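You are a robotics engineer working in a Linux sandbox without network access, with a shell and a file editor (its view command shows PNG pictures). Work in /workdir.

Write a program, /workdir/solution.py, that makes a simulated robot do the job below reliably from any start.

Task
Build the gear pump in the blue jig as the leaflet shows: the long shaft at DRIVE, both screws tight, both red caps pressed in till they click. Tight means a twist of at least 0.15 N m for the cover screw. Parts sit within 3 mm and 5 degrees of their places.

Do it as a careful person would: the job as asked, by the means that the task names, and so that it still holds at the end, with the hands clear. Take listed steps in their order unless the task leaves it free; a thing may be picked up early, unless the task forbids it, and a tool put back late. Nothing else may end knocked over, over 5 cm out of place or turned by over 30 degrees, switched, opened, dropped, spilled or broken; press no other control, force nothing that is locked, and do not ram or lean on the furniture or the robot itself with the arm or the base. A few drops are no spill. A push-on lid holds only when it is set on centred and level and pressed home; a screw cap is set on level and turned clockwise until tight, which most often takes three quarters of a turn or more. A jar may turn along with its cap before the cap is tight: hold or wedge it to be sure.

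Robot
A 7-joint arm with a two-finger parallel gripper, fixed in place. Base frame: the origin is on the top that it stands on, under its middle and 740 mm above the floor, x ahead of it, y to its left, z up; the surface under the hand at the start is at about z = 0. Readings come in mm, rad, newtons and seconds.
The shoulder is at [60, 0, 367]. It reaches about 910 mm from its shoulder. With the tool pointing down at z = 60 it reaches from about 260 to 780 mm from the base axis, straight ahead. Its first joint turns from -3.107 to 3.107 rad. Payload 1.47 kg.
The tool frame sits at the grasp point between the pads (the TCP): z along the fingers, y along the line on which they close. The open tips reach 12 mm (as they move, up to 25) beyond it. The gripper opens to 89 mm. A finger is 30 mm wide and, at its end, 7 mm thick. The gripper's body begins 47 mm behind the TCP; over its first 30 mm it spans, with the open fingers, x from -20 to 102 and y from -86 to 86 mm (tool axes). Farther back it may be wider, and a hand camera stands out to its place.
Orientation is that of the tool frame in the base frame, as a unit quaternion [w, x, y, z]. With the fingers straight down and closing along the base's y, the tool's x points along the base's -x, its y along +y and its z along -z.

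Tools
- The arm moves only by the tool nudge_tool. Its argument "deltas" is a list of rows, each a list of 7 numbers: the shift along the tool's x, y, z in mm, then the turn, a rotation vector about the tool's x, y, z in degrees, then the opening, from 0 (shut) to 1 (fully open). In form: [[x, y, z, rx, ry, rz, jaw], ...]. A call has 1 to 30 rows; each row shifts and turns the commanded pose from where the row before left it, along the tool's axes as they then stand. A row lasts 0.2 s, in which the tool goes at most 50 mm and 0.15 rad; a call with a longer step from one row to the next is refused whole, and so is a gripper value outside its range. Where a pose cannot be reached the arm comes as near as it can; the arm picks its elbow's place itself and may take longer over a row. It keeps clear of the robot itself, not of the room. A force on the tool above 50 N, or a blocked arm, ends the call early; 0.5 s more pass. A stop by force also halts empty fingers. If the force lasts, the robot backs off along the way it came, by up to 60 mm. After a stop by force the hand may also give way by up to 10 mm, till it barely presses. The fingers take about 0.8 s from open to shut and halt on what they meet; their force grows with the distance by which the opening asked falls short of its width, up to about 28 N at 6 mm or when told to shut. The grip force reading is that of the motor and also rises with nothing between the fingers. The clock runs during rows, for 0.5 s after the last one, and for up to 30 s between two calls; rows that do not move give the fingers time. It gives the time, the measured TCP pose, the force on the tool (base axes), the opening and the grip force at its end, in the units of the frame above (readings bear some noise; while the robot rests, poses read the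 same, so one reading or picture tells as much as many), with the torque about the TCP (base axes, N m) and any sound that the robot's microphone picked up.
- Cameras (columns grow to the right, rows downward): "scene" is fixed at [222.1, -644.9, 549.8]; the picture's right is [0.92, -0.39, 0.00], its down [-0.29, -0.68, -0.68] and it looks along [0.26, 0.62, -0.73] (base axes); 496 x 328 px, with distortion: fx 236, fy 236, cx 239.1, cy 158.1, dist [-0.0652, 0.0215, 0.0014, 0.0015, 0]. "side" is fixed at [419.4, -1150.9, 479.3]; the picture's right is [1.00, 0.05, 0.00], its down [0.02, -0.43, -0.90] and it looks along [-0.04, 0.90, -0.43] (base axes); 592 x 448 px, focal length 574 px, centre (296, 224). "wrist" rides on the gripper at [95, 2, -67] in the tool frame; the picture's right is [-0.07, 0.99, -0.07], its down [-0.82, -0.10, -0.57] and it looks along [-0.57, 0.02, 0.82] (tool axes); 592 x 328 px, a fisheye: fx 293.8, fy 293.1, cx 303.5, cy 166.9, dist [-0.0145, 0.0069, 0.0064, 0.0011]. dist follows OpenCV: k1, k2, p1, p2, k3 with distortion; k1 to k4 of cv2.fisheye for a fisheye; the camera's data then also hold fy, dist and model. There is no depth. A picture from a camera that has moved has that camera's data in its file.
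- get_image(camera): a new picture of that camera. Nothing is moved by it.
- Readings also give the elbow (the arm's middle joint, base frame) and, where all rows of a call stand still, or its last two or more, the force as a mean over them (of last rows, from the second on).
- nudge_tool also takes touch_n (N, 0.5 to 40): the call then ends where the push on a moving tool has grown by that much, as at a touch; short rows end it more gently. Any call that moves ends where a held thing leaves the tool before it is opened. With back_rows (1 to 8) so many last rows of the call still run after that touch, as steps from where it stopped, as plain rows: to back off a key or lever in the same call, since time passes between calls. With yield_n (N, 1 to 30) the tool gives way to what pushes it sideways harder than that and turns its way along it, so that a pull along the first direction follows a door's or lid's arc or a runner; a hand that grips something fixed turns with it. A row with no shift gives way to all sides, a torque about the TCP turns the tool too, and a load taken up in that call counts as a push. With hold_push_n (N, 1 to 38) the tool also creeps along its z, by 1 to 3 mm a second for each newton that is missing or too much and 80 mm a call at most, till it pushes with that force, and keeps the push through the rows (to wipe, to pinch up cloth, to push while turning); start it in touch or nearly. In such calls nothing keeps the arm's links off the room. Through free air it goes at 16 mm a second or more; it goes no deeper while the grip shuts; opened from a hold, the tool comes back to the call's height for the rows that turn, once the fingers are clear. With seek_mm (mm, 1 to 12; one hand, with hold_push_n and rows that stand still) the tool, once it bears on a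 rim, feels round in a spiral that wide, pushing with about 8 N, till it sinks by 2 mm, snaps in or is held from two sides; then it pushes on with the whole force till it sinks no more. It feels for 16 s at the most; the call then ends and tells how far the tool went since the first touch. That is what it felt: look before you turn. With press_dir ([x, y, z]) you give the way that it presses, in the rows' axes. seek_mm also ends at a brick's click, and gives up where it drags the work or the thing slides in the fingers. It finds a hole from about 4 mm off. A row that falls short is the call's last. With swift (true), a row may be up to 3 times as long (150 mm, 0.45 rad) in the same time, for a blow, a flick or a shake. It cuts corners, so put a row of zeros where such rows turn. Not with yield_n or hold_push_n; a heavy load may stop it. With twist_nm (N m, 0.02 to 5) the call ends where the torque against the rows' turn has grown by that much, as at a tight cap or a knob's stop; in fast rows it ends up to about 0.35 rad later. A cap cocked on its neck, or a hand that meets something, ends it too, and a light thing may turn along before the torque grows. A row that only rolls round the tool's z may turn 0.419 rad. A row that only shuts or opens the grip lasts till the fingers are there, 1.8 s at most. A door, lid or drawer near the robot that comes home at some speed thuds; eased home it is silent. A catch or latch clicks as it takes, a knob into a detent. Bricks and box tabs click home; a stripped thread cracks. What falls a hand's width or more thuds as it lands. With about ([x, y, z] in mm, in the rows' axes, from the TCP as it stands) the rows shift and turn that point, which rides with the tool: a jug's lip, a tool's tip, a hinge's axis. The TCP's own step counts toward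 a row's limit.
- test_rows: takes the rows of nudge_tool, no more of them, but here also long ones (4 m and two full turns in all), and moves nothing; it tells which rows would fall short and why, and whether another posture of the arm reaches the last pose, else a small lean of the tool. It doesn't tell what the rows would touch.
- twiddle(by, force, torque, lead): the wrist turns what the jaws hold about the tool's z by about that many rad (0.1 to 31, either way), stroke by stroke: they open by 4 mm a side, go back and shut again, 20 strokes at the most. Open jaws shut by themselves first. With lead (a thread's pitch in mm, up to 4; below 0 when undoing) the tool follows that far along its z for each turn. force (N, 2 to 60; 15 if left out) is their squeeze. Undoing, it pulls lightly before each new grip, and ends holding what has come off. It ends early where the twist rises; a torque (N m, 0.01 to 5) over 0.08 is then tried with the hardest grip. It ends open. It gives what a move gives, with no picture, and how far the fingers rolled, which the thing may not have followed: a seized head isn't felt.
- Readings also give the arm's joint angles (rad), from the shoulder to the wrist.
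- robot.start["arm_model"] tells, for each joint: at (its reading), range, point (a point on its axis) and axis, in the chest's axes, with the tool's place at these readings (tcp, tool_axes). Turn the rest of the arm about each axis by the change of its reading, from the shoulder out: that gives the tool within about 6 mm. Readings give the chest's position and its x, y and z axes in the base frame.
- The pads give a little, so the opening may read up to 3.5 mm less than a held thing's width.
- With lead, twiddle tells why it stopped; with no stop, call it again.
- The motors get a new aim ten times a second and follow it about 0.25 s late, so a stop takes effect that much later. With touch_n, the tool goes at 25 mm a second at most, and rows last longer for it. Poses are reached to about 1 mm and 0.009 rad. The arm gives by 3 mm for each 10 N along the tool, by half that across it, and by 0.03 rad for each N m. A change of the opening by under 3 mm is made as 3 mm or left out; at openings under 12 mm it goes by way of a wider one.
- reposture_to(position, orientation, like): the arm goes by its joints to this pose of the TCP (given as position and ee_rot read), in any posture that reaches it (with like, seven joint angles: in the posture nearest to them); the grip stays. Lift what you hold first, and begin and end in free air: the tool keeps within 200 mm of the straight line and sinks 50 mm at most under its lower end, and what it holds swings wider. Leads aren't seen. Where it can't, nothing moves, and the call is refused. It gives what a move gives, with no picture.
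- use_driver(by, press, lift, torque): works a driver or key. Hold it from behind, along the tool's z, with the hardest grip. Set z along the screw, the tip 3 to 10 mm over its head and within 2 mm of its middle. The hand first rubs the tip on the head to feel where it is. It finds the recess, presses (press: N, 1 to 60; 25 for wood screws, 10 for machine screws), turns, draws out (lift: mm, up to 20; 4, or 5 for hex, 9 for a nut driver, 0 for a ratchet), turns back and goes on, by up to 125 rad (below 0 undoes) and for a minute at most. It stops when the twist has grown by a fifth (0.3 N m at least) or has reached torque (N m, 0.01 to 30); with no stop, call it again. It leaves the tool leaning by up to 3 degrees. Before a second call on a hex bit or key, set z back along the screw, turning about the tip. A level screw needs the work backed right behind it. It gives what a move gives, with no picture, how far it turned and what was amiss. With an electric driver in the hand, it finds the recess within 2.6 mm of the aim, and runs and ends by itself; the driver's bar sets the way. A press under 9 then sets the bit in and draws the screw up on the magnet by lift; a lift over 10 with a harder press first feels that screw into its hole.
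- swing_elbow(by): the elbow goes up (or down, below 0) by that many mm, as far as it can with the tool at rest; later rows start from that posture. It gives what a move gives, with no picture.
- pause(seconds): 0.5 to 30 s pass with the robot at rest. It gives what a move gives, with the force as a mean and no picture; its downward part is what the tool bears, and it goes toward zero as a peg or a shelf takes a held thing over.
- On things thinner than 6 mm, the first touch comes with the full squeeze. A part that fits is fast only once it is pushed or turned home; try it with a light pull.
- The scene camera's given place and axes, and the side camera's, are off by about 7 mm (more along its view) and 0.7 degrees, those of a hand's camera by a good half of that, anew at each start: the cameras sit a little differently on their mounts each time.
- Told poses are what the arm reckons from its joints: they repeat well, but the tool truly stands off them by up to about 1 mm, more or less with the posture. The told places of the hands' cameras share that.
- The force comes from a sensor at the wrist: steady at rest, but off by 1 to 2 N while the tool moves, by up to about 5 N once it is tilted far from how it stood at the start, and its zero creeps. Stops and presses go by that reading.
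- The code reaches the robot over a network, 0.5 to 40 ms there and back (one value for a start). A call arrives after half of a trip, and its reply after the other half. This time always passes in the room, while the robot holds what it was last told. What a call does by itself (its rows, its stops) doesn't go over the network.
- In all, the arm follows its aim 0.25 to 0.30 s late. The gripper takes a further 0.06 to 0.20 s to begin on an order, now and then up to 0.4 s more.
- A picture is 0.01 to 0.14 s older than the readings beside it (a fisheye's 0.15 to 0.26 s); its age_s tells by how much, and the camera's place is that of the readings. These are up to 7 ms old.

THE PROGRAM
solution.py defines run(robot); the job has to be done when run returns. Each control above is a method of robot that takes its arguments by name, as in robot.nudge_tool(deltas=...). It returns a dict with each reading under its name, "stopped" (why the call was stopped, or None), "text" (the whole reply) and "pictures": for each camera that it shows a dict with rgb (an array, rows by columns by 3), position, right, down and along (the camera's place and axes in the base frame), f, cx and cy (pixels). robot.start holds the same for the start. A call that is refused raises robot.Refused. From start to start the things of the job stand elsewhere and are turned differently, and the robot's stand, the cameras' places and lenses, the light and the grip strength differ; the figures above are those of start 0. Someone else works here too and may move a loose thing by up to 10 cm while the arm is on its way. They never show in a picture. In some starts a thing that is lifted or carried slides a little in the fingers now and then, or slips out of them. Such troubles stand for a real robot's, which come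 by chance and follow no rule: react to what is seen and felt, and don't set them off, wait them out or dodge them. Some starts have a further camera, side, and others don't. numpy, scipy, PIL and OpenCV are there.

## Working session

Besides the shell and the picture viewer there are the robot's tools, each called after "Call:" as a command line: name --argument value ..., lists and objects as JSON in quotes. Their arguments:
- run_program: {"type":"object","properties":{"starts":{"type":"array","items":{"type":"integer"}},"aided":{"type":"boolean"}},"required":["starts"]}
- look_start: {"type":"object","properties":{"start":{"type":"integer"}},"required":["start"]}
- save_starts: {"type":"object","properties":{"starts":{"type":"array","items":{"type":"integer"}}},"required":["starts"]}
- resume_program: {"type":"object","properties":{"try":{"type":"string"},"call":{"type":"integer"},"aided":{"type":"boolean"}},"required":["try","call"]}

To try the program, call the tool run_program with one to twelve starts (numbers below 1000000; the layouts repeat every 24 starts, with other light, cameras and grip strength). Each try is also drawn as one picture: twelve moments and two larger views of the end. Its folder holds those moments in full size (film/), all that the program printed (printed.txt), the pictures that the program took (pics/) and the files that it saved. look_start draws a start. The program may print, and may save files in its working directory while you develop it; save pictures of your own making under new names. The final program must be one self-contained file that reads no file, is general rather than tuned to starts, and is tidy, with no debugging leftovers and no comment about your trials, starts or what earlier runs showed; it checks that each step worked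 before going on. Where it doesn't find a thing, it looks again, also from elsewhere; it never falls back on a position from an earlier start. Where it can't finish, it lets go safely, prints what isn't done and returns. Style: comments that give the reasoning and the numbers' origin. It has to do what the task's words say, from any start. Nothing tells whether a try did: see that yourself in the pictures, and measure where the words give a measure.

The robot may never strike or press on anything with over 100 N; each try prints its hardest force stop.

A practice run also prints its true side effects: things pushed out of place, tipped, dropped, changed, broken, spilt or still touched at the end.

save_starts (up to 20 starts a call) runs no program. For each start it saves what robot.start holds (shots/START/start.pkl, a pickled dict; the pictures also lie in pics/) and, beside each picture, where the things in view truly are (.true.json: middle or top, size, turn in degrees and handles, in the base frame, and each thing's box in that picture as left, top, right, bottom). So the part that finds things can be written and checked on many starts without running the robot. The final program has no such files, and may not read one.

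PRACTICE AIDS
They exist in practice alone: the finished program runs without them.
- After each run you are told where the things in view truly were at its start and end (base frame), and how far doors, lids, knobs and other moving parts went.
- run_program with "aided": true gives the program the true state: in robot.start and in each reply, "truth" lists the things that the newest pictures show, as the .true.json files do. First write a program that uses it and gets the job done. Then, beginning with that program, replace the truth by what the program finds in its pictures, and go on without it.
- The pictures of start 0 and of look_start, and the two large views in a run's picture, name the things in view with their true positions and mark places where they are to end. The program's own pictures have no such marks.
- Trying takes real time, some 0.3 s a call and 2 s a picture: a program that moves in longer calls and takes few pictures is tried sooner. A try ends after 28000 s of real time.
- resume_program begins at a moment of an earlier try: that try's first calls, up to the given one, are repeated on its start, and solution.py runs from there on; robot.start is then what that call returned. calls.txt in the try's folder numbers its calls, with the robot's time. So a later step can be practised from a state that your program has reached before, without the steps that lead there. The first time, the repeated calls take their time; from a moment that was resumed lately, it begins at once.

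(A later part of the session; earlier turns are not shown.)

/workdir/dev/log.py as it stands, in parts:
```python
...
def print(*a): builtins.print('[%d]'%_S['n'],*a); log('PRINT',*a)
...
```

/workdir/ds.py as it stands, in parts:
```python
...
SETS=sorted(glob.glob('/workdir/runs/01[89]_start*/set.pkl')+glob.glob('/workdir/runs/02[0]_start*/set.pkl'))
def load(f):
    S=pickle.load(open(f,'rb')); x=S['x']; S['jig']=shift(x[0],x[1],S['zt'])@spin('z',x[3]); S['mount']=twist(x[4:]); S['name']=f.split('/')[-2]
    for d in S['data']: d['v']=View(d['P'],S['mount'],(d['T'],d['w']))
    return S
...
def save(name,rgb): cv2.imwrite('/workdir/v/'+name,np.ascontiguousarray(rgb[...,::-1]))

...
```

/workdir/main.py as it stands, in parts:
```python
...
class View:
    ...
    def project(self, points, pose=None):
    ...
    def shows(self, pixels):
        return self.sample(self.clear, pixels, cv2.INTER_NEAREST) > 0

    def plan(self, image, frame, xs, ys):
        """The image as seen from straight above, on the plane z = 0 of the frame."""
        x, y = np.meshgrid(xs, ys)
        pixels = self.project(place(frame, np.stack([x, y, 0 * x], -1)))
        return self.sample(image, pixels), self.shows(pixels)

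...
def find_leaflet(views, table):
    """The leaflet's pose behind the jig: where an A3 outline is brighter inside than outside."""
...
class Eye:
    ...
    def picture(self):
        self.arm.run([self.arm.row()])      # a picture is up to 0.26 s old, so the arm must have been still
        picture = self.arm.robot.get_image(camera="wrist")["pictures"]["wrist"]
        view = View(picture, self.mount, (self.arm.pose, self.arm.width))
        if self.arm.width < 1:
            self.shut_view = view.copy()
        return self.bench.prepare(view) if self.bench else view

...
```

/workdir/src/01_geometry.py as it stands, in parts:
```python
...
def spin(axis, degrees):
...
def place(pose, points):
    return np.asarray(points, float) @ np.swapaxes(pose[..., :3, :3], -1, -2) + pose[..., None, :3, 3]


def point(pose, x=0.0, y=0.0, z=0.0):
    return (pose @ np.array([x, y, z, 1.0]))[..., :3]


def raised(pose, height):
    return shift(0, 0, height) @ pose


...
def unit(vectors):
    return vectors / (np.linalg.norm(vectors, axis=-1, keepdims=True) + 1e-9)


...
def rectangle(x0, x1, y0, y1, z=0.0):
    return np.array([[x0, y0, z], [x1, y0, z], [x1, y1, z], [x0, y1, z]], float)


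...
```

```bash
cd /workdir && cat src/04_camera.py src/05_search.py
```

```text
# ---------------------------------------------------------------------------------------------
# Pictures
# ---------------------------------------------------------------------------------------------

def ramp(values, low, high):
    return np.clip((values - low) / (high - low), 0, 1)


class View:
    """A picture with its camera. Colours are kept as logarithms: light then only adds to them."""

    def __init__(self, picture, mount=np.eye(4), hand=None):
        self.picture = picture
        axes = np.array([picture["right"], picture["down"], picture["along"]]).T
        self.told = rigid(picture["position"], axes)
        self.pose = self.told @ mount
        # The 6 keeps the grain in black areas from turning into large steps.
        self.colour = np.log(cv2.GaussianBlur(picture["rgb"].astype(np.float32), (0, 0), 0.6) + 6)
        self.clear = np.zeros(self.colour.shape[:2], np.uint8)
        self.clear[3:-3, 3:-3] = 1
        self.top_colour, self.materials = None, {}
        if hand is not None:
            self.mask_hand(*hand)

    def mask_hand(self, tool, opening):
        """Blanks the fingers and their links, with room for the error of the camera's mount."""
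        inner, tip = opening / 2, tip_reach(opening)
        slack = 1.0 if np.abs(self.pose - self.told).max() > 1e-6 else 5.0
        for side in (-1, 1):
            for outer, near, far in ((7, 0, 15), (13, 14, 40), (20, 33, 55), (45, 50, 75)):
                corners = block((-16 - slack, 16 + slack), (inner - slack, inner + outer + slack),
                                (tip - far, tip - near + slack), 100) * [1, side, 1]
                self.cover(place(tool, corners))

    def cover(self, points, rim=0):
        """Blanks a small convex thing, and so many pixels round it."""
        hull = cv2.convexHull(np.round(self.project(points)).astype(np.int32))
        cv2.fillConvexPoly(self.clear, hull, 0)
        cv2.polylines(self.clear, [hull], True, 0, 2 * rim + 1)

    def blank(self, corners):
        """Blanks a flat polygon; its sides are curved in the picture."""
        cv2.fillPoly(self.clear, [np.round(self.project(sides(corners, 0, 5)[:, :3])).astype(np.int32)], 0)

    def copy(self):
        twin = copy.copy(self)
        twin.clear = self.clear.copy()
        return twin

    def learn_materials(self, top_points):
        """Maps from 0 to 1 of how well each pixel fits each material, given points of the bench top.

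        Colours are taken relative to that top's, which cancels the light and the camera's cast.
        """
        pixels = self.project(top_points)
        self.top_colour = np.median(self.sample(self.colour, pixels)[self.shows(pixels)], 0)
        red, green, blue = cv2.split(cv2.GaussianBlur(self.colour, (0, 0), 0.7) - self.top_colour)
        warm, yellow = red - green, green - blue
        grey = ramp(np.hypot(warm - 0.09, yellow + 0.05), 0.4, 0.2)
        # The top is a little green even in shadow, and bare steel is not.
        steel = grey * ramp(0.6 * warm - 0.4 * yellow, 0.005, 0.06)
        self.materials = {
            "red": ramp(warm, 0.35, 0.9),
            "brass": ramp(warm + yellow, 0.15, 0.4) * ramp(warm, 0.9, 0.6) * ramp(warm, -0.05, 0.1),
            "green": ramp(-warm, 0.1, 0.25) * ramp(yellow, -0.05, 0.08),
            "black": grey * ramp(green, -0.3, -0.9),
            "grey": grey,
            "steel": steel,
            "bright": steel * ramp(green, -0.7, -0.3)}

    def tinted(self, material):
        """This view with the material's map as a fourth colour, to bring out the outline of such a part."""
        twin = copy.copy(self)
        twin.colour = np.dstack([self.colour, self.top_colour.mean() + 0.3 * self.materials[material]])
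        return twin

    @property
    def eye(self):
        return point(self.pose)

    def project(self, points, pose=None):
        pose = self.pose if pose is None else pose
        x, y, z = np.moveaxis((points - pose[:3, 3]) @ pose[:3, :3], -1, 0)
        lens = self.picture
        off_axis = np.arctan2(np.hypot(x, y), z)
        if lens.get("model") == "fisheye":
            bent = off_axis * np.polyval([*lens["dist"][::-1], 1], off_axis ** 2)
            u, v = np.array([x, y]) * bent / (np.hypot(x, y) + 1e-9)
        else:
            k1, k2, p1, p2, k3 = lens["dist"] if lens.get("dist") is not None else np.zeros(5)
            x, y = np.array([x, y]) / np.maximum(z, 1)
            r2 = x * x + y * y
            radial = np.polyval([k3, k2, k1, 1], r2)
            u = x * radial + 2 * p1 * x * y + p2 * (r2 + 2 * x * x)
            v = y * radial + p1 * (r2 + 2 * y * y) + 2 * p2 * x * y
        pixels = np.stack([lens["cx"] + lens["f"] * u, lens["cy"] + lens.get("fy", lens["f"]) * v], -1)
        # Beyond 1.05 rad the fisheye's corners are black and the other lens models fold back.
        return np.where(off_axis[..., None] < 1.05, pixels, pixels * 0 + 5000 * unit(np.stack([u, v], -1)))

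    @staticmethod
    def sample(image, pixels, method=cv2.INTER_LINEAR):
        # cv2.remap takes maps of under 32767 rows, so the pixels go in as rows of 512.
        flat = pixels.reshape(-1, 2).astype(np.float32)
        padded = np.vstack([flat, np.zeros((512 - len(flat) % 512, 2), np.float32)]).reshape(-1, 512, 2)
        values = cv2.remap(image, padded, None, method, borderMode=cv2.BORDER_REPLICATE)
        return values.reshape(-1, *image.shape[2:])[:len(flat)].reshape(pixels.shape[:-1] + image.shape[2:])

    def shows(self, pixels):
        return self.sample(self.clear, pixels, cv2.INTER_NEAREST) > 0

    def plan(self, image, frame, xs, ys):
        """The image as seen from straight above, on the plane z = 0 of the frame."""
        x, y = np.meshgrid(xs, ys)
        pixels = self.project(place(frame, np.stack([x, y, 0 * x], -1)))
        return self.sample(image, pixels), self.shows(pixels)

    def trace(self, pose, edges):
        """Where the edges of a thing at this pose fall in the picture, and their normals there."""
        pixels = self.project(place(pose, edges[:, :3]))
        along = unit(self.project(place(pose, edges[:, :3] + 0.1 * edges[:, 3:])) - pixels)
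        return pixels, along[..., ::-1] * [1, -1]

    def support(self, pixels, normals):
        """From 0 to 1: how clearly the colour changes across each piece of edge and not along it."""
        across, along = (np.mean((self.sample(self.colour, pixels + way) - self.sample(self.colour, pixels - way)) ** 2, -1)
                         for way in (normals, normals[..., ::-1] * [1, -1]))
        return np.maximum(across - 2 * along, 0) / (across + along + 0.08 ** 2)     # grain gives about 0.03

    def find_edges(self, pixels, normals, reach):
        """The strongest step of colour near each pixel, along its normal, and a weight for it."""
        offsets = np.arange(-reach - 1, reach + 1.01, 0.25)
        lines = pixels[:, None] + offsets[:, None] * normals[:, None]
        sideways = (normals[:, ::-1] * [1, -1])[:, None]
        # Blur is symmetric in plain brightness, so the step is located there.
        profile = sum(np.exp(self.sample(self.colour, lines + k * sideways, cv2.INTER_CUBIC)) for k in (-0.7, 0, 0.7))
        steps = np.linalg.norm(profile[:, 4:] - profile[:, :-4], axis=2)
        contrast = steps / np.linalg.norm(profile[:, 2:-2], axis=2)
        offsets = offsets[2:-2]
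        peaks = (steps[:, 1:-1] >= steps[:, 2:]) & (steps[:, 1:-1] >= steps[:, :-2])
        merit = (contrast * np.exp(-0.5 * (offsets / reach) ** 2))[:, 1:-1] * peaks
        rows, best = np.arange(len(pixels)), merit.argmax(1) + 1
        before, at, after = (steps[rows, best + k] for k in (-1, 0, 1))
        offset = offsets[best] + 0.125 * np.clip((before - after) / (before - 2 * at + after - 1e-6), -1, 1)
        found = pixels + offset[:, None] * normals
        return found, np.clip(contrast[rows, best] / 0.12, 0, 1) * peaks.any(1) * self.shows(found)


def apparent_lengths(edges, eye):
    return np.linalg.norm(np.cross(edges[:, 3:], unit(eye - edges[:, :3])), axis=1)


def fit_edges(views, model, start, spread, reaches):
    """Moves a model till its edges lie on those of the pictures.

    model.poses(values, view) gives the thing's pose and the camera's, model.edges(pose, view) the
    edges that can be seen. The spread says how far each value is expected to be from its start.
    Returns the values and the share of the edges that were found within a pixel.
    """
    values = start = np.array(start, float)
    for reach in reaches:
        matches = []
        for view in views:
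            pose, view.pose = model.poses(values, view)
            edges = model.edges(pose, view)
            pixels, normals = view.trace(pose, edges)
            seen = view.shows(pixels) & (apparent_lengths(edges, point(inverse(pose), *view.eye)) > 0.8)
            if seen.any():
                matches.append((view, edges[seen, :3], normals[seen],
                                *view.find_edges(pixels[seen], normals[seen], reach)))
        if not matches:
            return values, 0.0
        weights = np.concatenate([match[-1] for match in matches])

        def misses(trial):
            rows = []
            for view, points, normals, found, _ in matches:
                pose, camera = model.poses(trial, view)
                rows.append(((view.project(place(pose, points), camera) - found) * normals).sum(1))
            return np.concatenate(rows)

        values = least_squares(lambda trial: np.r_[misses(trial) * weights, 0.3 * (trial - start) / spread],
                               values, loss="cauchy", f_scale=max(0.4, reach / 4), max_nfev=12).x
    return values, float(np.mean(weights * (np.abs(misses(values)) < 1)))


# ---------------------------------------------------------------------------------------------
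# The jig
# ---------------------------------------------------------------------------------------------
# Its frame sits in the middle of its top, with the DRIVE mark on the -y side.

JIG_THICKNESS = 10
JIG_OUTLINE = rectangle(-75, 75, -45, 45)
JIG_STOPS = ([rectangle(47, 56, -16, 16, 10) * [x, 1, 1] for x in (-1, 1)]
             + [rectangle(26, 42, 28, 36, 10) * [x, y, 1] for x in (-1, 1) for y in (-1, 1)])
DRIVE_MARK = np.array([[DRIVE_X - 5.5, -36.3, 0], [DRIVE_X + 5.5, -36.3, 0], [DRIVE_X, -28.8, 0]])


def far_sides(rim, eye):
    """On a block's near sides its top meets a flank of the same colour, which gives no clean edge."""
    return rim[np.cross(rim[:, 3:], eye - rim[:, :3])[:, 2] > 0]


class JigModel:
    """Values: the jig's x, y, z and yaw, then the six errors of the wrist camera's mount."""
    RIM = sides(JIG_OUTLINE, 4, 6)
    MARKS = np.vstack([sides(DRIVE_MARK, 1, 2)]
                      + [loop(circle(x, y, 0, 4.25, 16)) for x in (-66, 66) for y in (-36, 36)])

    @staticmethod
    def poses(values, view):
        return shift(*values[:3]) @ spin("z", values[3]), view.told @ twist(values[4:])

    def edges(self, pose, view):
        return np.vstack([far_sides(self.RIM, point(inverse(pose), *view.eye)), self.MARKS])


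def blue_patches(view):
    """Blue patches at table height, as (misfit to the jig's size, pose)."""
    red, green, blue = np.moveaxis(view.colour, -1, 0)
    mask = ((blue - red > 0.4) & (blue - green > 0.14)).astype(np.float32)
    cell = 2.5
    xs, ys = np.arange(-300, 900, cell), np.arange(-850, 850, cell)
    plan, seen = view.plan(mask, shift(0, 0, JIG_THICKNESS / 2), xs, ys)
    plan = cv2.morphologyEx(((plan > 0.5) & seen).astype(np.uint8), cv2.MORPH_CLOSE, np.ones((3, 3)))
    patches = []
    for outline in cv2.findContours(plan, cv2.RETR_EXTERNAL, cv2.CHAIN_APPROX_SIMPLE)[0]:
        (x, y), size, yaw = cv2.minAreaRect((outline * cell + [xs[0], ys[0]]).astype(np.float32))
        area = cv2.contourArea(outline) * cell ** 2
        if area > 2500 and max(size) < 240:
            misfit = abs(max(size) / 150 - 1) + abs(min(size) / 90 - 1) + 1 - area / np.prod(size)
            patches.append((misfit, shift(x, y, JIG_THICKNESS / 2) @ spin("z", yaw + 90 * (size[0] < size[1]))))
    return patches


def mark_yellowness(view, jig):
    """How yellow the yellowest spot is where the jig's DRIVE arrow ought to be."""
    plan, seen = view.plan(view.colour, jig, np.arange(-21, -4), np.arange(-41, -25))
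    return np.where(seen, plan[..., 0] - plan[..., 2], -1).max()


# ---------------------------------------------------------------------------------------------
# Finding the leaflet and the parts
# ---------------------------------------------------------------------------------------------

LEAFLET = place(spin("x", 62), rectangle(-211, 211, 0, 297))        # an A3 sheet that leans back


def find_leaflet(views, table):
    """The leaflet's pose behind the jig: where an A3 outline is brighter inside than outside."""
    rim = np.vstack([stretch(a, b, 25) for a, b in zip(LEAFLET, np.roll(LEAFLET, -1, 0))])
    inward = np.cross(point(spin("x", 62), z=1), unit(rim[:, 3:]))
    best = table
    for steps, band in (((range(-300, 400, 14), range(70, 380, 10), range(-36, 37, 3)), 9),
                        ((range(-12, 13, 2), range(-9, 10), np.arange(-3, 3.1, 0.5)), 3)):
        x, y, yaw = combinations(*steps)
        poses = best @ shift(x, y, 0) @ spin("z", yaw)
        gain, count = 0, 0
        for view, chunk in itertools.product(views, np.array_split(np.arange(len(rim)), 6)):
            inner, outer = (view.project(place(poses, (rim[:, :3] + k * band * inward)[chunk])) for k in (1, -1))
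            red = np.ascontiguousarray(view.colour[..., 0])
            seen = view.shows(inner) & view.shows(outer)
            gain = gain + (np.clip((view.sample(red, inner) - view.sample(red, outer)) / 0.3, -1, 1) * seen).sum(1)
            count = count + seen.sum(1)
        # An outline that is mostly out of sight must not win on a few points.
        score = gain / (count + 20)
        best = poses[score.argmax()]
    return best, score.max()


class Plan:
    """A patch of the bench seen from straight above, merged from several views, at any height."""
    CELL = 1.5
    PAD = 40        # cells all round, so that a part near the border can be laid over the maps

    def __init__(self, views, frame, half_x, half_y):
        self.views, self.frame = views, frame
        self.xs, self.ys = (np.arange(-half, half, self.CELL) for half in (half_x, half_y))
        self.levels = {}

    def level(self, height):
        """Maps, 0 to 255, of the edges in eight directions and of the materials at that height."""
        height = 5 * round(height / 5)
        if height not in self.levels:
            frame = raised(self.frame, height)
            sums, total = {}, 1e-4
            for view in self.views:
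                layers, seen = view.plan(np.dstack([view.colour, *view.materials.values()]), frame, self.xs, self.ys)
                maps = dict(zip(view.materials, np.moveaxis(layers[..., 3:], -1, 0)))
                colour = np.dstack([layers[..., :3], 0.3 * maps["steel"]])
                x, y, z = point(inverse(frame), *view.eye)
                # Outlines keep their shape only when seen steeply, so those views count most.
                weight = (z * z / (z * z + (self.xs - x) ** 2 + (self.ys[:, None] - y) ** 2)) ** 4
                weight = (weight * cv2.erode(seen.astype(np.uint8), None)).astype(np.float32)
                dx, dy = (cv2.Sobel(colour, -1, *order, scale=0.25) for order in ((1, 0), (0, 1)))
                xx, xy, yy = ((a * b).mean(2) for a, b in ((dx, dx), (dx, dy), (dy, dy)))
                for k in range(8):
                    across = (yy - xx) * np.cos(k * np.pi / 4).item() - 2 * xy * np.sin(k * np.pi / 4).item()
                    maps[k] = cv2.dilate(np.maximum(across, 0) / (xx + yy + 0.1 ** 2), np.ones((2, 2)))
                sums = {key: sums.get(key, 0) + weight * image for key, image in maps.items()}
                total = total + weight
            self.levels[height] = {key: np.pad((255 * image / total).astype(np.uint8), self.PAD)
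                                   for key, image in sums.items()}
        return self.levels[height]

    def match(self, points, keys):
        """For each cell, the mean of the named maps at these offsets from it."""
        total = np.zeros((len(self.ys), len(self.xs)), np.uint16)
        for (x, y, z), key in zip(points, keys):
            row, column = self.PAD + round(y / self.CELL), self.PAD + round(x / self.CELL)
            total += self.level(z)[key][row:row + len(self.ys), column:column + len(self.xs)]
        return total / np.float32(255 * len(points))

    def search(self, kind, tilt, free, count):
        """The likeliest poses of such a part at rest on the free cells, the best first."""
        rest = kind.resting(tilt)
        eye = point(inverse(rest), z=1000)
        edges = kind.edges(eye)
        edges = edges[apparent_lengths(edges, eye) > 0.7 * np.linalg.norm(edges[:, 3:], axis=1)]
        edges = edges[::1 + len(edges) // 120]
        yaws, scores = kind.yaws(tilt), []
        for pose in spin("z", yaws) @ rest:
            score = self.match(place(pose, edges[:, :3]), np.round(bearing(edges[:, 3:] @ pose[:3, :3].T) / 22.5) % 8)
            for name, points in kind.swatches(eye).items():
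                score *= ramp(self.match(place(pose, points), [name] * len(points)), 0, 0.7)
            scores.append(score * free)
        scores = np.array(scores)
        for _ in range(count):
            # At each of the best places, the three best ways round are passed on.
            _, row, column = np.unravel_index(scores.argmax(), scores.shape)
            top, left = max(row - 8, 0), max(column - 8, 0)
            near = scores[:, top:row + 9, left:column + 9]
            for _ in range(3):
                k, row, column = np.unravel_index(near.argmax(), near.shape)
                if near[k, row, column] > 0.12:
                    yield self.frame @ shift(self.xs[left + column], self.ys[top + row], 0) @ spin("z", yaws[k])
                near[np.abs(wrap(yaws - yaws[k])) < 30] = 0
            near[:] = 0


class Sighting:
    """A part fitted to some views. Values: x, y, z and yaw from a spot on its support, and its tilt.

    What lies below the floor is hidden in a hole.
    """

    def __init__(self, views, kind, spot, tilt=0, floor=-np.inf, reaches=(4, 2.5, 1.5)):
        self.kind, self.spot, self.floor = kind, spot, floor
        # A lying gear may be propped on something or hang over an edge, so its tilt is left open.
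        spread = [3, 3, 0.1, 10, 2 if tilt and isinstance(kind, Gear) else 0.01]
        values, _ = fit_edges(views, self, [0, 0, 0, 0, tilt], spread, reaches)
        self.pose = self.poses(values, views[0])[0]
        self.spot, self.tilt = spot @ shift(*values[:2], 0) @ spin("z", values[3]), values[4]
        self.quality, length = rate(views, self, self.pose)
        # Clutter alone reaches a quality of about 0.2; of two good fits the larger explains more.
        self.evidence = (self.quality - 0.2) * np.sqrt(length)

    def poses(self, values, view):
        return self.spot @ shift(*values[:3]) @ spin("z", values[3]) @ self.kind.resting(values[4]), view.pose

    def edges(self, pose, view):
        edges = self.kind.edges(point(inverse(pose), *view.eye))
        return edges[place(pose, edges[:, :3])[:, 2] > self.floor]

    @property
    def middle(self):
        return point(self.pose, z=self.kind.length / 2)

    def overlaps(self, other):
        """No two parts can bring their axes within 8 mm, and no two gears their teeth within 24."""
        if isinstance(self.kind, Gear) and isinstance(other.kind, Gear):
            if np.linalg.norm((point(self.pose, z=21) - point(other.pose, z=21))[:2]) < 22:
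                return True
        mine, theirs = (place(s.pose, block((0, 0), (0, 0), (4, s.kind.length - 4), 4))[:, :2] for s in (self, other))
        return np.linalg.norm(mine[:, None] - theirs, axis=2).min() < (7 if self.kind is SCREW else 10)


def rate(views, model, pose):
    """How much of the part's outline and colour the views bear out, and the length of outline seen."""
    found, length, fits = 0, 1e-9, {}
    for view in views:
        eye = point(inverse(pose), *view.eye)
        edges = model.edges(pose, view)
        pixels, normals = view.trace(pose, edges)
        lengths = apparent_lengths(edges, eye) * view.shows(pixels)
        found, length = found + lengths @ view.support(pixels, normals), length + lengths.sum()
        for name, points in model.kind.swatches(eye).items():
            pixels = view.project(place(pose, points))
            fits.setdefault(name, []).extend(view.sample(view.materials[name], pixels)[view.shows(pixels)])
    colour = np.prod([ramp(sum(values) / (len(values) + 1), 0.15, 0.6) for values in fits.values()])
    return colour * found / length, length / len(views)


def nearest_views(views, target, count=3):
    """The views from nearest by that show the target, without those from much farther off."""
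    showing = [view for view in views if view.shows(view.project(target + circle(0, 0, 0, 8, 6))).mean() > 0.4]
    showing.sort(key=lambda view: np.linalg.norm(view.eye - target))
    return [view for view in showing[:count]
            if np.linalg.norm(view.eye - target) < 1.3 * np.linalg.norm(showing[0].eye - target)]
```

```bash
cd /workdir && cat src/06_bench.py src/07_looking.py
```

```text
# ---------------------------------------------------------------------------------------------
# What is known about the bench
# ---------------------------------------------------------------------------------------------

# The racks are bolted down beside the jig. In its frame: their tops, and for each kind of part
# its holes as (x, y, bottom, top).
RACKS = [rectangle(130, 320, -35, -5, 12), rectangle(135, 265, -132, -88, 8), rectangle(125, 220, 56, 84, 6)]
KEY_HOLDER = rectangle(282, 338, 55, 95, 40)
KEY_HANDLE = rectangle(272, 348, 64, 86, 111)
GEAR_HOLES = [(170, -110, -4, 8), (230, -110, -4, 8)]
RACK_HOLES = {DOWEL: [(159, -20, -6, 12), (203, -20, -6, 12)], SCREW: [(247, -20, -6, 12), (291, -20, -6, 12)],
              CAP: [(150, 70, -2, 6), (195, 70, -2, 6)], DRIVE_GEAR: GEAR_HOLES, IDLER_GEAR: GEAR_HOLES}

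# The plainest come first: what has been recognised is blanked for the rest. The two gears can be
# taken for each other, so they are decided together.
SEARCH_ORDER = [(COVER,), (HOUSING,), (END_PLATE,), (CAP,), (BUSH,), (SCREW,), (DRIVE_GEAR, IDLER_GEAR), (DOWEL,)]


def grown(corners, margin):
    return corners + margin * sum(unit(corners - np.roll(corners, way, 0)) for way in (-1, 1))


class RackModel:
    """Values: how far the racks' frame is off the jig's in x, y, z and yaw."""
    RIMS = np.vstack([sides(corners, 6, 6) for corners in RACKS])

    def __init__(self, jig):
        self.jig = jig

    def poses(self, values, view):
        return self.jig @ shift(*values[:3]) @ spin("z", values[3]), view.pose

    def edges(self, pose, view):
        return far_sides(self.RIMS, point(inverse(pose), *view.eye))


class Part:
    def __init__(self, kind):
        self.kind = kind
        self.seen = None        # its last Sighting, while it lies loose
        self.seat = None        # its pose in the pump's frame, once it is in the pump
        self.last_place = None  # where to search first when it is lost
        self.tries = 0
        self.doubted = False


class Bench:
    def __init__(self, jig, leaflet):
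        self.jig = self.racks = self.pump = jig
        self.leaflet = leaflet
        kinds = [END_PLATE, HOUSING, COVER, DRIVE_GEAR, IDLER_GEAR] + 2 * [BUSH, DOWEL, SCREW, CAP]
        self.parts = [Part(kind) for kind in kinds]

    @property
    def top(self):
        """A frame on the bench top, under the jig."""
        return raised(self.jig, -JIG_THICKNESS)

    def fixtures(self):
        return ([place(self.jig, corners) for corners in [JIG_OUTLINE] + JIG_STOPS]
                + [place(self.racks, corners) for corners in RACKS + [KEY_HOLDER]])

    def part_obstacles(self, parts):
        return [points for part in parts if part.seen or part.seat is not None
                for points in part.kind.obstacles(part.seen.pose if part.seen else self.pump @ part.seat)]

    def room(self, without=None):
        # The leaflet is a flight of steps up its slope; its prop reaches 195 mm back.
        leaflet = [place(self.leaflet, rectangle(-214, 214, y, 195, min(268, (y + 9) * np.tan(np.radians(62)))))
                   for y in range(-3, 140, 6)]
        parts = self.part_obstacles([part for part in self.parts if part is not without])
        return HeightMap(self.top[2, 3], STAND + self.fixtures() + [place(self.racks, KEY_HANDLE)] + leaflet + parts)

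    def prepare(self, view):
        """Blanks the leaflet, whose drawings look like parts, and learns the colours."""
        view.blank(place(self.leaflet, LEAFLET * 1.03 - [0, 4, 0]))
        for height in (0, -10, -22):
            view.blank(place(raised(self.racks, height), grown(KEY_HANDLE, 2)))
        points = place(self.top, block((-330, 480), (-215, 260), (0.5, 0.5), 10))
        view.learn_materials(points[self.room().above(points, 8) > 0])
        return view

    def top_slab(self):
        return max((part for part in self.parts if part.seat is not None and isinstance(part.kind, Slab)),
                   key=lambda part: part.seat[2, 3], default=None)

    def find_pump(self, views):
        """The pump can shift by a millimetre in the jig. Tells whether its top was made out."""
        slab = self.top_slab()
        seen = Sighting(views, slab.kind, self.pump @ slab.seat, reaches=(6, 3, 1.5))
        pump = seen.pose @ inverse(slab.seat)
        found = seen.quality > 0.4 and np.abs(untwist(inverse(self.jig) @ pump)).max() < 4
        if found:
            self.pump = raised(pump, self.jig[2, 3] - pump[2, 3])
        return found

    def recognise(self, views, parts, frame, half_x, half_y):
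        """Looks for these loose parts in a patch of the bench. Those that are not there count as lost."""
        for part in parts:
            part.seen, part.last_place = None, part.seen.middle if part.seen else part.last_place
        rest = [view.copy() for view in views]
        for view, corners in itertools.product(rest, self.fixtures()):
            for drop in np.arange(0, corners[0, 2] - frame[2, 3] - 0.5, 3):
                view.blank(grown(corners, 1.5) - [0, 0, drop])
        plan = Plan(rest, frame, half_x, half_y)
        for kinds in SEARCH_ORDER:
            wanted = [part for part in parts if part.kind in kinds]
            if not wanted:
                continue
            for view, points in itertools.product(rest, self.part_obstacles(self.parts)):
                if points[:, 2].max() > frame[2, 3] + 1:
                    view.cover(np.maximum(points, [-np.inf, -np.inf, frame[2, 3]]), 2)
            options = {kind: self.sightings(kind, views, plan) for kind in {part.kind for part in wanted}}
            choices = [choice for choice in itertools.product(*[options[part.kind] + [None] for part in wanted])
                       if not any(a and b and a.overlaps(b) for a, b in itertools.combinations(choice, 2))]
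            best = max(choices, key=lambda choice: sum(seen.evidence for seen in choice if seen))
            for part, seen in zip(wanted, best):
                part.seen = seen

    def sightings(self, kind, views, plan):
        """Whatever looks like this kind of part, on the bench top or in its rack."""
        x, y = np.meshgrid(plan.xs, plan.ys)
        free = self.room().above(place(plan.frame, np.stack([x, y, 0 * x + 1], -1)), 2) > 0
        guesses = [(False, spot, tilt, -np.inf) for tilt in kind.rests for spot in plan.search(kind, tilt, free, 3)]
        for x, y, bottom, top in RACK_HOLES.get(kind, []):
            spot = self.racks @ shift(x, y, bottom)
            if (np.abs(point(inverse(plan.frame) @ spot)[:2]) < [plan.xs[-1], plan.ys[-1]]).all():
                guesses += [(True, spot @ spin("z", yaw), 0, self.racks[2, 3] + top) for yaw in kind.yaws(0)[::2]]
        tinted = {racked: [view.tinted(kind.material) for view in (views if racked else plan.views)]
                  for racked in (False, True)}
        found = []
        for racked, spot, tilt, floor in guesses:
            near = nearest_views(tinted[racked], point(spot @ kind.resting(tilt), z=kind.length / 2))
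            if near:
                found.append(Sighting(near, kind, spot, tilt, floor))
                found[-1].evidence += racked        # a chance match is far less likely in one given hole
        return [seen for seen in found if seen.evidence > 1.3]


# ---------------------------------------------------------------------------------------------
# Looking around
# ---------------------------------------------------------------------------------------------

class Eye:
    """Takes the wrist camera to where it can see, and keeps the bench up to date."""
    AREA = (70, 420, 290)       # searched for parts, in the jig's frame: middle x, half x, half y

    def __init__(self, arm):
        self.arm = arm
        self.mount = np.eye(4)
        self.bench = None
        self.shut_view = View(arm.robot.start["pictures"]["wrist"])     # the last one with shut jaws
        self.camera = inverse(arm.pose) @ self.shut_view.told

    def picture(self):
        self.arm.run([self.arm.row()])      # a picture is up to 0.26 s old, so the arm must have been still
        picture = self.arm.robot.get_image(camera="wrist")["pictures"]["wrist"]
        view = View(picture, self.mount, (self.arm.pose, self.arm.width))
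        if self.arm.width < 1:
            self.shut_view = view.copy()
        return self.bench.prepare(view) if self.bench else view

    def aims(self, target, distance, turn=0, lean=-15, roll=0, angle=22):
        """Tool poses that show the target, and how far each is from the one asked for.

        The turn counts from the heading toward the shoulder, which keeps the last joint mid-range.
        The target is seen at that angle from the tool's z; the fingertips come into view at 46.
        """
        turns, leans, rolls, extra = combinations(range(-180, 180, 30), range(-24, 37, 12), (-15, 0, 15),
                                                  (0, 25, 50, 80, 120, 170))
        ray = point(spin("y", -angle), z=1)
        poses = (shift(*target) @ facing(bearing(self.arm.chain.shoulder - target) + turn + turns)
                 @ spin("x", roll + rolls) @ spin("y", -lean - leans)
                 @ shift(*(-point(self.camera) - ray * (distance + extra)[:, None]).T))
        return poses, np.abs(turns) / 40 + np.abs(leans) / 9 + np.abs(rolls) / 9 + extra / 30

    def visit(self, room, poses, costs):
        """A picture from the cheapest of the poses that the arm can take, or None."""
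        order = np.argsort(costs)
        order = order[np.isfinite(costs[order]) & self.arm.within_reach(poses[order])]
        for k in order[:600]:
            if self.arm.headroom(room, poses[k], 0) > Arm.MARGIN and self.arm.posture_for(room, poses[k]) is not None:
                try:
                    self.arm.travel(room, poses[k], 0)
                    return self.picture()
                except NoWay:
                    continue
        return None

    def look(self, room, target, *aim):
        return self.visit(room, *self.aims(target, *aim))

    def find_jig(self):
        """The jig's rough pose, and a picture of it from high above."""
        unknown = HeightMap(268, STAND)     # so far, anything may be as tall as the leaflet
        patches = [patch for picture in self.arm.robot.start["pictures"].values() for patch in blue_patches(View(picture))]
        targets = [point(pose) for _, pose in sorted(patches, key=lambda patch: patch[0])[:3]]
        targets += [point(spin("z", angle), 450) for angle in (0, -45, 45, -90, 90)]
        for target in targets:
            view = self.look(unknown, target, 400, 0, -20)
            for misfit, pose in blue_patches(view) if view else []:
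                marks = [mark_yellowness(view, pose @ spin("z", yaw)) for yaw in (0, 180)]
                if misfit < 0.45 and abs(marks[0] - marks[1]) > 0.4:
                    return pose @ spin("z", 180 * np.argmax(marks)), view
        raise CannotFinish("the jig was not found")

    def set_up(self):
        """Finds the jig and the leaflet. Pictures of the jig from five sides also give the camera's mount."""
        jig, view = self.find_jig()
        views = [view]
        for x in (0, 200, -200):
            views += filter(None, [self.look(HeightMap(268, STAND), point(jig, x, 130), 420, 0, -25)])
            leaflet, score = find_leaflet(views, raised(jig, -JIG_THICKNESS))
            if score > 0.3:
                break
        else:
            raise CannotFinish("the leaflet was not found, so the arm cannot keep clear of it")
        # The jig's height is still open by a centimetre, and no part stands higher than 68 mm.
        room = HeightMap(80, Bench(raised(jig, 8), leaflet @ shift(0, -15, 8)).room().obstacles)
        aims = ((210, 100, -10, 0, 24), (230, 40, -32, 0, 16), (210, 0, -15, 12, 22), (210, -40, 8, 0, 26),
                (210, -110, -15, 0, 20))
        close = list(filter(None, [self.look(room, point(jig), *aim) for aim in aims]))
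        values, share = fit_edges(close, JigModel(), np.r_[point(jig), heading_of(jig), np.zeros(6)],
                                  [20, 20, 10, 5, 4, 4, 4, 0.5, 0.5, 0.5], (10, 7, 4, 3, 2, 1.5))
        if share < 0.6:
            raise Setback("the pictures of the jig do not agree")
        jig, self.mount = shift(*values[:3]) @ spin("z", values[3]), twist(values[4:])
        for view in views:
            view.pose = view.told @ self.mount
        self.bench = Bench(jig, find_leaflet(views + close, raised(jig, -JIG_THICKNESS))[0])

    def shown(self, room, cameras, cells):
        """Which cells of the bench each camera pose would show steeply, with room for a whole part."""
        local = place(inverse(cameras), cells)
        clear = cv2.erode(self.shut_view.clear, np.ones((45, 45)))
        rays = point(cameras)[:, None] - cells
        good = View.sample(clear, self.shut_view.project(local, np.eye(4)), cv2.INTER_NEAREST) > 0
        good &= (unit(rays)[..., 2] > 0.83) & (np.linalg.norm(rays, axis=-1) < 400)
        which, where = np.nonzero(good)
        good[which, where] = ~room.hides(cells[where], point(cameras)[which])
        return good

    def sweep(self, frame, half_x, half_y, turn):
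        """Pictures of a patch of the bench, each from where it adds the most that has not been seen."""
        room = self.bench.room()
        safe = HeightMap(room.table + 70, room.obstacles)       # parts may stand anywhere
        cells = place(frame, block((-half_x + 25, half_x - 25), (-half_y + 25, half_y - 25), (8, 8), 22))
        cells = cells[room.above(cells, 5) > 0]
        poses, costs = [], []
        for target in place(frame, block((-half_x + 70, half_x - 70), (-half_y + 70, half_y - 70), (0, 0), 70)):
            turns, leans = combinations(range(-180, 180, 45), (-28, -14, 0))
            hands = facing(bearing(self.arm.chain.shoulder - target) + turn + turns, leans)
            poses.append(shift(*target) @ hands @ shift(*-point(self.camera) - point(spin("y", -28), z=285)))
            costs.append(np.abs(turns) / 300)
        poses, costs = np.concatenate(poses), np.concatenate(costs)
        shown = self.shown(room, poses @ self.camera, cells)
        views, unseen = [], np.ones(len(cells), bool)
        for _ in range(16):
            gains = shown[:, unseen].sum(1)
            way = np.linalg.norm(point(poses) - point(self.arm.pose), axis=1) / 500
            view = self.visit(safe, poses, np.where(gains > 3, costs + way - np.log(gains + 1), np.inf))
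            if view is None:
                break
            views.append(view)
            unseen &= ~self.shown(room, (self.arm.pose @ self.camera)[None], cells)[0]
        return views

    def loose_parts(self):
        return [part for part in self.bench.parts if part.seat is None]

    def survey(self, turn=0):
        """Finds all the loose parts anew."""
        bench = self.bench
        frame = bench.top @ shift(self.AREA[0], 0, 0)
        views = self.sweep(frame, *self.AREA[1:], turn)
        model = RackModel(bench.jig)
        values, share = fit_edges(views, model, np.zeros(4), [2, 2, 0.02, 0.5], (5, 3, 1.5))
        if share < 0.4:
            raise Setback("the racks were not found beside the jig")
        bench.racks = model.poses(values, views[0])[0]
        bench.recognise(views, self.loose_parts(), frame, *self.AREA[1:])

    def lost_parts(self):
        return [part for part in self.loose_parts() if not part.seen]

    def search_near(self, centre):
        """Looks for lost parts round a point: on the bench top, and on whatever they may have fallen onto."""
        bench, half = self.bench, 170
        frame = shift(*centre[:2], bench.top[2, 3])
        views = self.sweep(frame, half, half, 0)
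        if views:
            bench.recognise(views, self.lost_parts(), frame, half, half)

    def find(self, kind):
        """A loose part of this kind, just seen from close by, as are its neighbours."""
        bench = self.bench
        for turn in (0, 0, 70, -70, 0):
            for part in self.lost_parts():
                if not part.seen and part.last_place is not None:
                    self.search_near(part.last_place)
                    part.last_place = None
            known = [part for part in self.loose_parts() if part.kind is kind and part.seen]
            if not known:
                self.survey(turn)
                continue
            centre = min(known, key=lambda part: 1000 * part.tries
                         + np.linalg.norm(part.seen.middle - point(self.arm.pose))).seen.middle
            near = [part for part in self.loose_parts() if part.seen and np.linalg.norm((part.seen.middle - centre)[:2]) < 60]
            target = min(near, key=lambda part: np.linalg.norm(part.seen.middle - centre))
            target.tries += 1
            views = self.close_views(point(target.seen.pose, z=kind.length * 0.7), bench.room(target))
            bench.recognise(views, near, shift(*centre[:2], bench.top[2, 3]), 100, 100)
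            found = [part for part in near if part.kind is kind and part.seen
                     and np.linalg.norm(part.seen.middle - centre) < 20]
            if found:
                if any(not part.seen for part in near):
                    self.search_near(centre)
                return min(found, key=lambda part: np.linalg.norm(part.seen.middle - centre))
        raise CannotFinish(f"no {kind.name} was found")

    def inspect(self, part):
        """Looks down on the pump, notes how it now lies and tells whether the part shows in its seat."""
        bench, slab = self.bench, self.bench.top_slab()
        top = point(bench.pump @ slab.seat, z=slab.kind.length)
        turn = np.clip(wrap(heading_of(self.arm.pose) - bearing(self.arm.chain.shoulder - top)), -60, 60)
        view = self.look(bench.room(), top, 165, turn, -18)
        if not view:
            raise Setback("the camera cannot get over the pump")
        if not bench.find_pump([view]):
            if part is slab:
                return False
            raise Setback("the pump cannot be made out")
        if part is slab or part.kind in (DOWEL, SCREW):     # those two are better felt than seen
            return True
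        spots = bench.pump @ shift(*point(part.seat)) @ spin("z", part.kind.yaws(0))
        seen = max((Sighting([view.tinted(part.kind.material)], part.kind, spot, 0, top[2] - 2, (2, 1.5)) for spot in spots),
                   key=lambda seen: seen.quality)
        part.seat = shift(*point(part.seat)) @ spin("z", heading_of(inverse(bench.pump) @ seen.pose))
        return seen.quality > 0.25

    def close_views(self, target, room):
        """Two pictures from close by, some 35 degrees apart, so that heights show too."""
        views, turn = [], 0
        for roll in (-17, 17):
            poses, costs = self.aims(target, 175, turn, -15, roll)
            eyes = point(poses @ self.camera)
            costs += 5 * room.hides(target + circle(0, 0, 2, 9, 6), eyes[:, None]).mean(1)
            for view in views:
                apart = np.degrees(np.arccos(np.clip(unit(eyes - target) @ unit(view.eye - target), -1, 1)))
                costs += np.maximum(0, 28 - apart) / 4
            views += filter(None, [self.visit(self.bench.room(), poses, costs)])
            turn = heading_of(self.arm.pose) - bearing(self.arm.chain.shoulder - target)
        if not views:
            raise Setback("the camera cannot get near enough")
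        return views
```

```bash
cd /workdir && cat dev/log.py build.py t4.py ds.py
```

```text
import pickle, time, sys, traceback, builtins
np.set_printoptions(precision=1, suppress=True, linewidth=200)
_L=open('log.txt','w'); _D=[]; _S=dict(n=0,t=0,job=None,truth=None)
def log(*a): builtins.print('%4d %6.1f'%(_S['n'],_S['t']),*a,file=_L,flush=True)
def print(*a): builtins.print('[%d]'%_S['n'],*a); log('PRINT',*a)
def who():
    f=sys._getframe(2); out=[]
    while f:
        n=f.f_code.co_name
        if n not in('run','call','<lambda>','persist','build','wrapped','_run','<module>','do','<listcomp>','<genexpr>') and 'solution' in f.f_code.co_filename: out.append(n)
        f=f.f_back
    return '/'.join(out[::-1])
class Spy:
    def __init__(s,r): s.r=r; s.start=r.start; s.Refused=r.Refused
    def __getattr__(s,name):
        def call(**kw):
            _S['n']+=1; w=who()
            try: o=getattr(s.r,name)(**kw)
            except s.r.Refused as e: log('  ',w,name,'REFUSED',str(e)[:150]); raise
            _S['t']=o.get('time') or _S['t']; job=_S['job']; B=job and job.bench
            if name=='get_image':
                P=dict(o['pictures']['wrist']); P['png']=cv2.imencode('.png',P.pop('rgb'))[1]
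                pickle.dump(dict(n=_S['n'],tag=w,P=P,T=job.arm.pose,w=job.arm.width,truth=o.get('truth'),mount=job.eye.mount,q=job.arm.posture,
                    bench=B and dict(jig=B.jig,racks=B.racks,pump=B.pump,leaflet=B.leaflet,parts=[(p.kind.name,p.seen and (p.seen.pose,p.seen.spot,p.seen.tilt,p.seen.floor),p.seat) for p in B.parts]),
                    held=job.hand.part and (job.hand.part.kind.name,tuple(job.hand.move))),open('pics.pkl','ab')); log('  ',w,'PIC')
            else:
                p=np.array(o['position']); p=point(inverse(B.jig),*p) if B else p
                log('  ',w,p,'F',np.array(o['contact_force']),'Tz %.2f w %.1f'%(o['wrist_torque'][2],o['width']),o.get('stopped') or '',*[l for l in o['text'].splitlines() if 'heard' in l])
            return o
        return call
def hook(cls,name,fn):
    old=getattr(cls,name)
    def wrapped(self,*a,**k):
        t=time.process_time(); pre=fn(self,*a,**k); next(pre); r=old(self,*a,**k)
        try: pre.send((r,time.process_time()-t))
        except StopIteration: pass
        return r
    setattr(cls,name,wrapped)
def JP(p): return point(inverse(_S['job'].bench.jig),*p)
def h(self,robot): _S['job']=self; self.eye=type('E',(),dict(bench=None)); yield
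hook(Job,'__init__',h)
def h(self,views,parts,*a):
    r,t=yield
    log('RECOGNISE %d views %.0fs'%(len(views),t),'; '.join('%s %s'%(p.kind.name,'%s T%.0f ev%.1f'%(JP(p.seen.middle),p.seen.tilt,p.seen.evidence) if p.seen else 'LOST') for p in parts))
hook(Bench,'recognise',h)
def h(self,part,step):
    m,t=yield; a,b=m.pose@m.grip,m.goal@m.grip; jy=heading_of(self.bench.jig)
    log('MOVE %s %.0fs seat=%s pick h%.0f l%.0f place h%.0f l%.0f w%.1f open%.1f short%.1f'%(part.kind.name,t,m.is_seat,wrap(heading_of(a)-jy),lean_of(a),wrap(heading_of(b)-jy),lean_of(b),m.width,m.opening,m.short),'top in tool',point(inverse(m.grip),z=part.kind.length),JP(point(m.goal)))
hook(Job,'choose_move',h)
def h(self,view):
    g=self.move.grip; yield; n=self.move.grip; k=self.part.kind
    log('GRIP',k.name,'tip moved',point(inverse(n))-point(inverse(g)),'rot',untwist(inverse(n)@g)[3:],'q %.2f'%rate([view.tinted(k.material)],InHand(k,self.arm.pose,n,10),self.arm.pose@inverse(n))[0])
hook(Hand,'check_grip',h)
def h(self,views): r,t=yield; log('PUMP',r,untwist(inverse(self.jig)@self.pump)[[0,1,5]])
hook(Bench,'find_pump',h)
def h(self,part,step): r,t=yield; log('TAMP',part.kind.name,'%.1f'%r)
hook(Job,'tamp',h)
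def h(self,goal,depth,step): n=_S['n']; yield; log('LOWERED',step.kind.name,'calls',_S['n']-n,'off',untwist(inverse(goal@self.move.grip)@self.arm.pose))
hook(Hand,'lower',h)
_run=run
def run(robot):
    pickle.dump({k:v for k,v in robot.start.items()},open('start.pkl','wb'))
    try: _run(Spy(robot))
    except Exception: print(traceback.format_exc()[-900:])
import glob,sys
src=''.join(open(f).read() for f in sorted(glob.glob('/workdir/src/[0-9]*.py'))).rstrip()+'\n'
open('/workdir/main.py','w').write(src)
if len(sys.argv)>1:
    open('/workdir/solution.py','w').write(src+(''.join('\n\n'+open(f).read() for f in sys.argv[1:] if f!='final')))
from ds import *
import time,sys,os
class R: pass
for f in [SETS[int(k)] for k in sys.argv[1:]]:
    S=load(f); table=raised(S['jig'],-10)
    r=R(); r.start=dict(S['start'],pictures={'wrist':S['data'][0]['P']}); job=Job(r)
    B=job.eye.bench=Bench(S['jig'],find_leaflet([d['v'] for d in S['data'][:6]],table)[0])
    V=[B.prepare(d['v']) for d in S['data'] if d['tag']=='survey' or 'screw' in d['tag']]
    B.recognise(V,B.parts,table@shift(70,0,0),420,300); jy=heading_of(B.jig); print(S['name'])
    for step in STEPS:
        ps=[p for p in B.parts if p.kind is step.kind and p.seen]
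        if not ps: print(step.kind.name,'lost'); continue
        part=ps[0]
        for k in range(3):
            t=time.time()
            try: m=job.choose_move(part,step)
            except Setback as e: print('  ',step.kind.name,e,time.time()-t,point(inverse(B.jig)@part.seen.pose)); break
            a,b=m.pose@m.grip,m.goal@m.grip
            if time.time()-t>3 or abs(lean_of(a))+abs(lean_of(b))>1 or m.opening-m.width<9 or len(sys.argv)==2:
              print('   %s %.0fs seat=%s pick h%.0f l%.0f place h%.0f l%.0f w%.1f open%.1f short%.1f'%(part.kind.name,time.time()-t,m.is_seat,wrap(heading_of(a)-jy),lean_of(a),wrap(heading_of(b)-jy),lean_of(b),m.width,m.opening,m.short),point(inverse(m.grip),z=part.kind.length),point(inverse(B.jig)@m.goal) if not m.is_seat else '')
            if m.is_seat: break
            part.seen.pose=m.goal
        part.seen=None; part.seat=shift(*step.seat)
import pickle,glob,numpy as np,cv2
from main import *
np.set_printoptions(precision=2, suppress=True, linewidth=160)
SETS=sorted(glob.glob('/workdir/runs/01[89]_start*/set.pkl')+glob.glob('/workdir/runs/02[0]_start*/set.pkl'))
def load(f):
    S=pickle.load(open(f,'rb')); x=S['x']; S['jig']=shift(x[0],x[1],S['zt'])@spin('z',x[3]); S['mount']=twist(x[4:]); S['name']=f.split('/')[-2]
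    for d in S['data']: d['v']=View(d['P'],S['mount'],(d['T'],d['w']))
    return S
def gam(rgb,g=0.7): return (255*(rgb/255.)**g).astype(np.uint8)
def save(name,rgb): cv2.imwrite('/workdir/v/'+name,np.ascontiguousarray(rgb[...,::-1]))

def draw(v,kind,pose,size=160,extra=None):
    e=kind.edges(point(inverse(pose),*v.eye)); px=v.project(place(pose,e[:,:3])); c=(px.min(0)+px.max(0))/2; r=np.ptp(px,axis=0).max()/2*1.15+5; k=size/2/r
    im=cv2.warpAffine(gam(v.picture['rgb']),np.array([[k,0,size/2-k*c[0]],[0,k,size/2-k*c[1]]]),(size,size),flags=cv2.INTER_CUBIC)
    for p,s in zip((px-c)*k+size/2,v.shows(px)): cv2.circle(im,tuple(np.round(p*16).astype(int).tolist()),10,(0,255,255) if s else (255,0,255),-1,cv2.LINE_AA,4)
    if extra: cv2.putText(im,extra,(2,11),0,.38,(255,255,0),1,cv2.LINE_AA)
    return im
def sheet(ims,n,name='a.png'):
    ims=list(ims)
    while len(ims)%n: ims.append(ims[0]*0)
    save(name,np.vstack([np.hstack(ims[k:k+n]) for k in range(0,len(ims),n)]))
NAMES={'pump end plate':END_PLATE,'pump housing':HOUSING,'pump cover':COVER,'drive gear':DRIVE_GEAR,'idler gear':IDLER_GEAR,'bearing bush':BUSH,'pump dowel':DOWEL,'cover screw':SCREW,'port cap':CAP}
```

View /workdir/start0/pics/000_side.png

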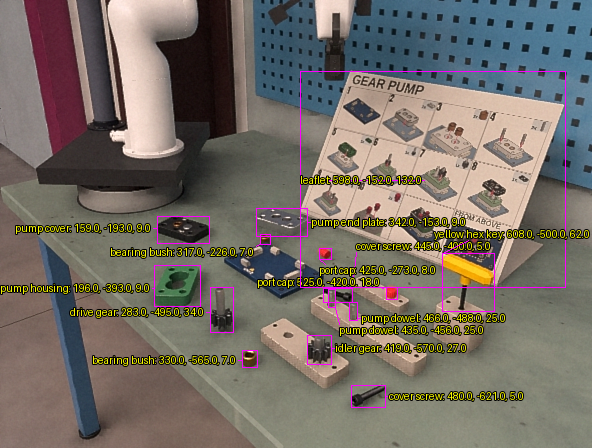

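```bash
cd /workdir && ls v | head -80; ls runs; ls dev
```

```text
a.png
b.png
c.png
003_start0
004_start0
006_start0
007_start0
008_start0
009_start0
010_start0
011_start0
012_start0
013_start0
014_start0
015_start0
016_start0
017_start0
018_start13
018_start4
019_start1
019_start18
019_start2
019_start27
019_start6
019_start9
020_start16
020_start26
020_start37
020_start51
collect.py
log.py
```

```bash
cd /workdir && cat > t5.py <<'E'
from ds import *
best=[]
for f in SETS:
    S=load(f); table=raised(S['jig'],-10)
    L=find_leaflet([d['v'] for d in S['data'][:6]],table)[0]@spin('x',62)
    for d in S['data']:
        v=d['v']; c=point(L,-100,60)
        if v.shows(v.project(place(L,rectangle(-200,0,10,100)))).all():
            r=v.eye-c; best.append((np.linalg.norm(r)/np.sqrt(abs(unit(r)@L[:3,2])),S['name'],v,L))
best.sort(key=lambda b:b[0]); print([(round(b[0]),b[1]) for b in best[:5]])
ims=[b[2].plan(b[2].picture['rgb'],b[3],np.arange(-215,215,.33),np.arange(120,-2,-.33))[0] for b in best[:2]]
save('a.png',np.vstack(ims))
E
python3 t5.py; ls runs/003_start0 runs/003_start0/pics runs/004_start0/pics | head -40
```

```text
[(218, '018_start4'), (240, '018_start13'), (265, '020_start37'), (285, '020_start37'), (301, '020_start26')]
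runs/003_start0:
calls.txt
film.png
leaf0.pkl
leaf0.png
leaf1.pkl
leaf1.png
leaf2.pkl
leaf2.png
leaf3.pkl
leaf3.png
leaf4.pkl
leaf4.png
leaf5.pkl
leaf5.png
printed.txt
solution.pyls: cannot access 'runs/003_start0/pics': No such file or directory
ls: cannot access 'runs/004_start0/pics': No such file or directory
```

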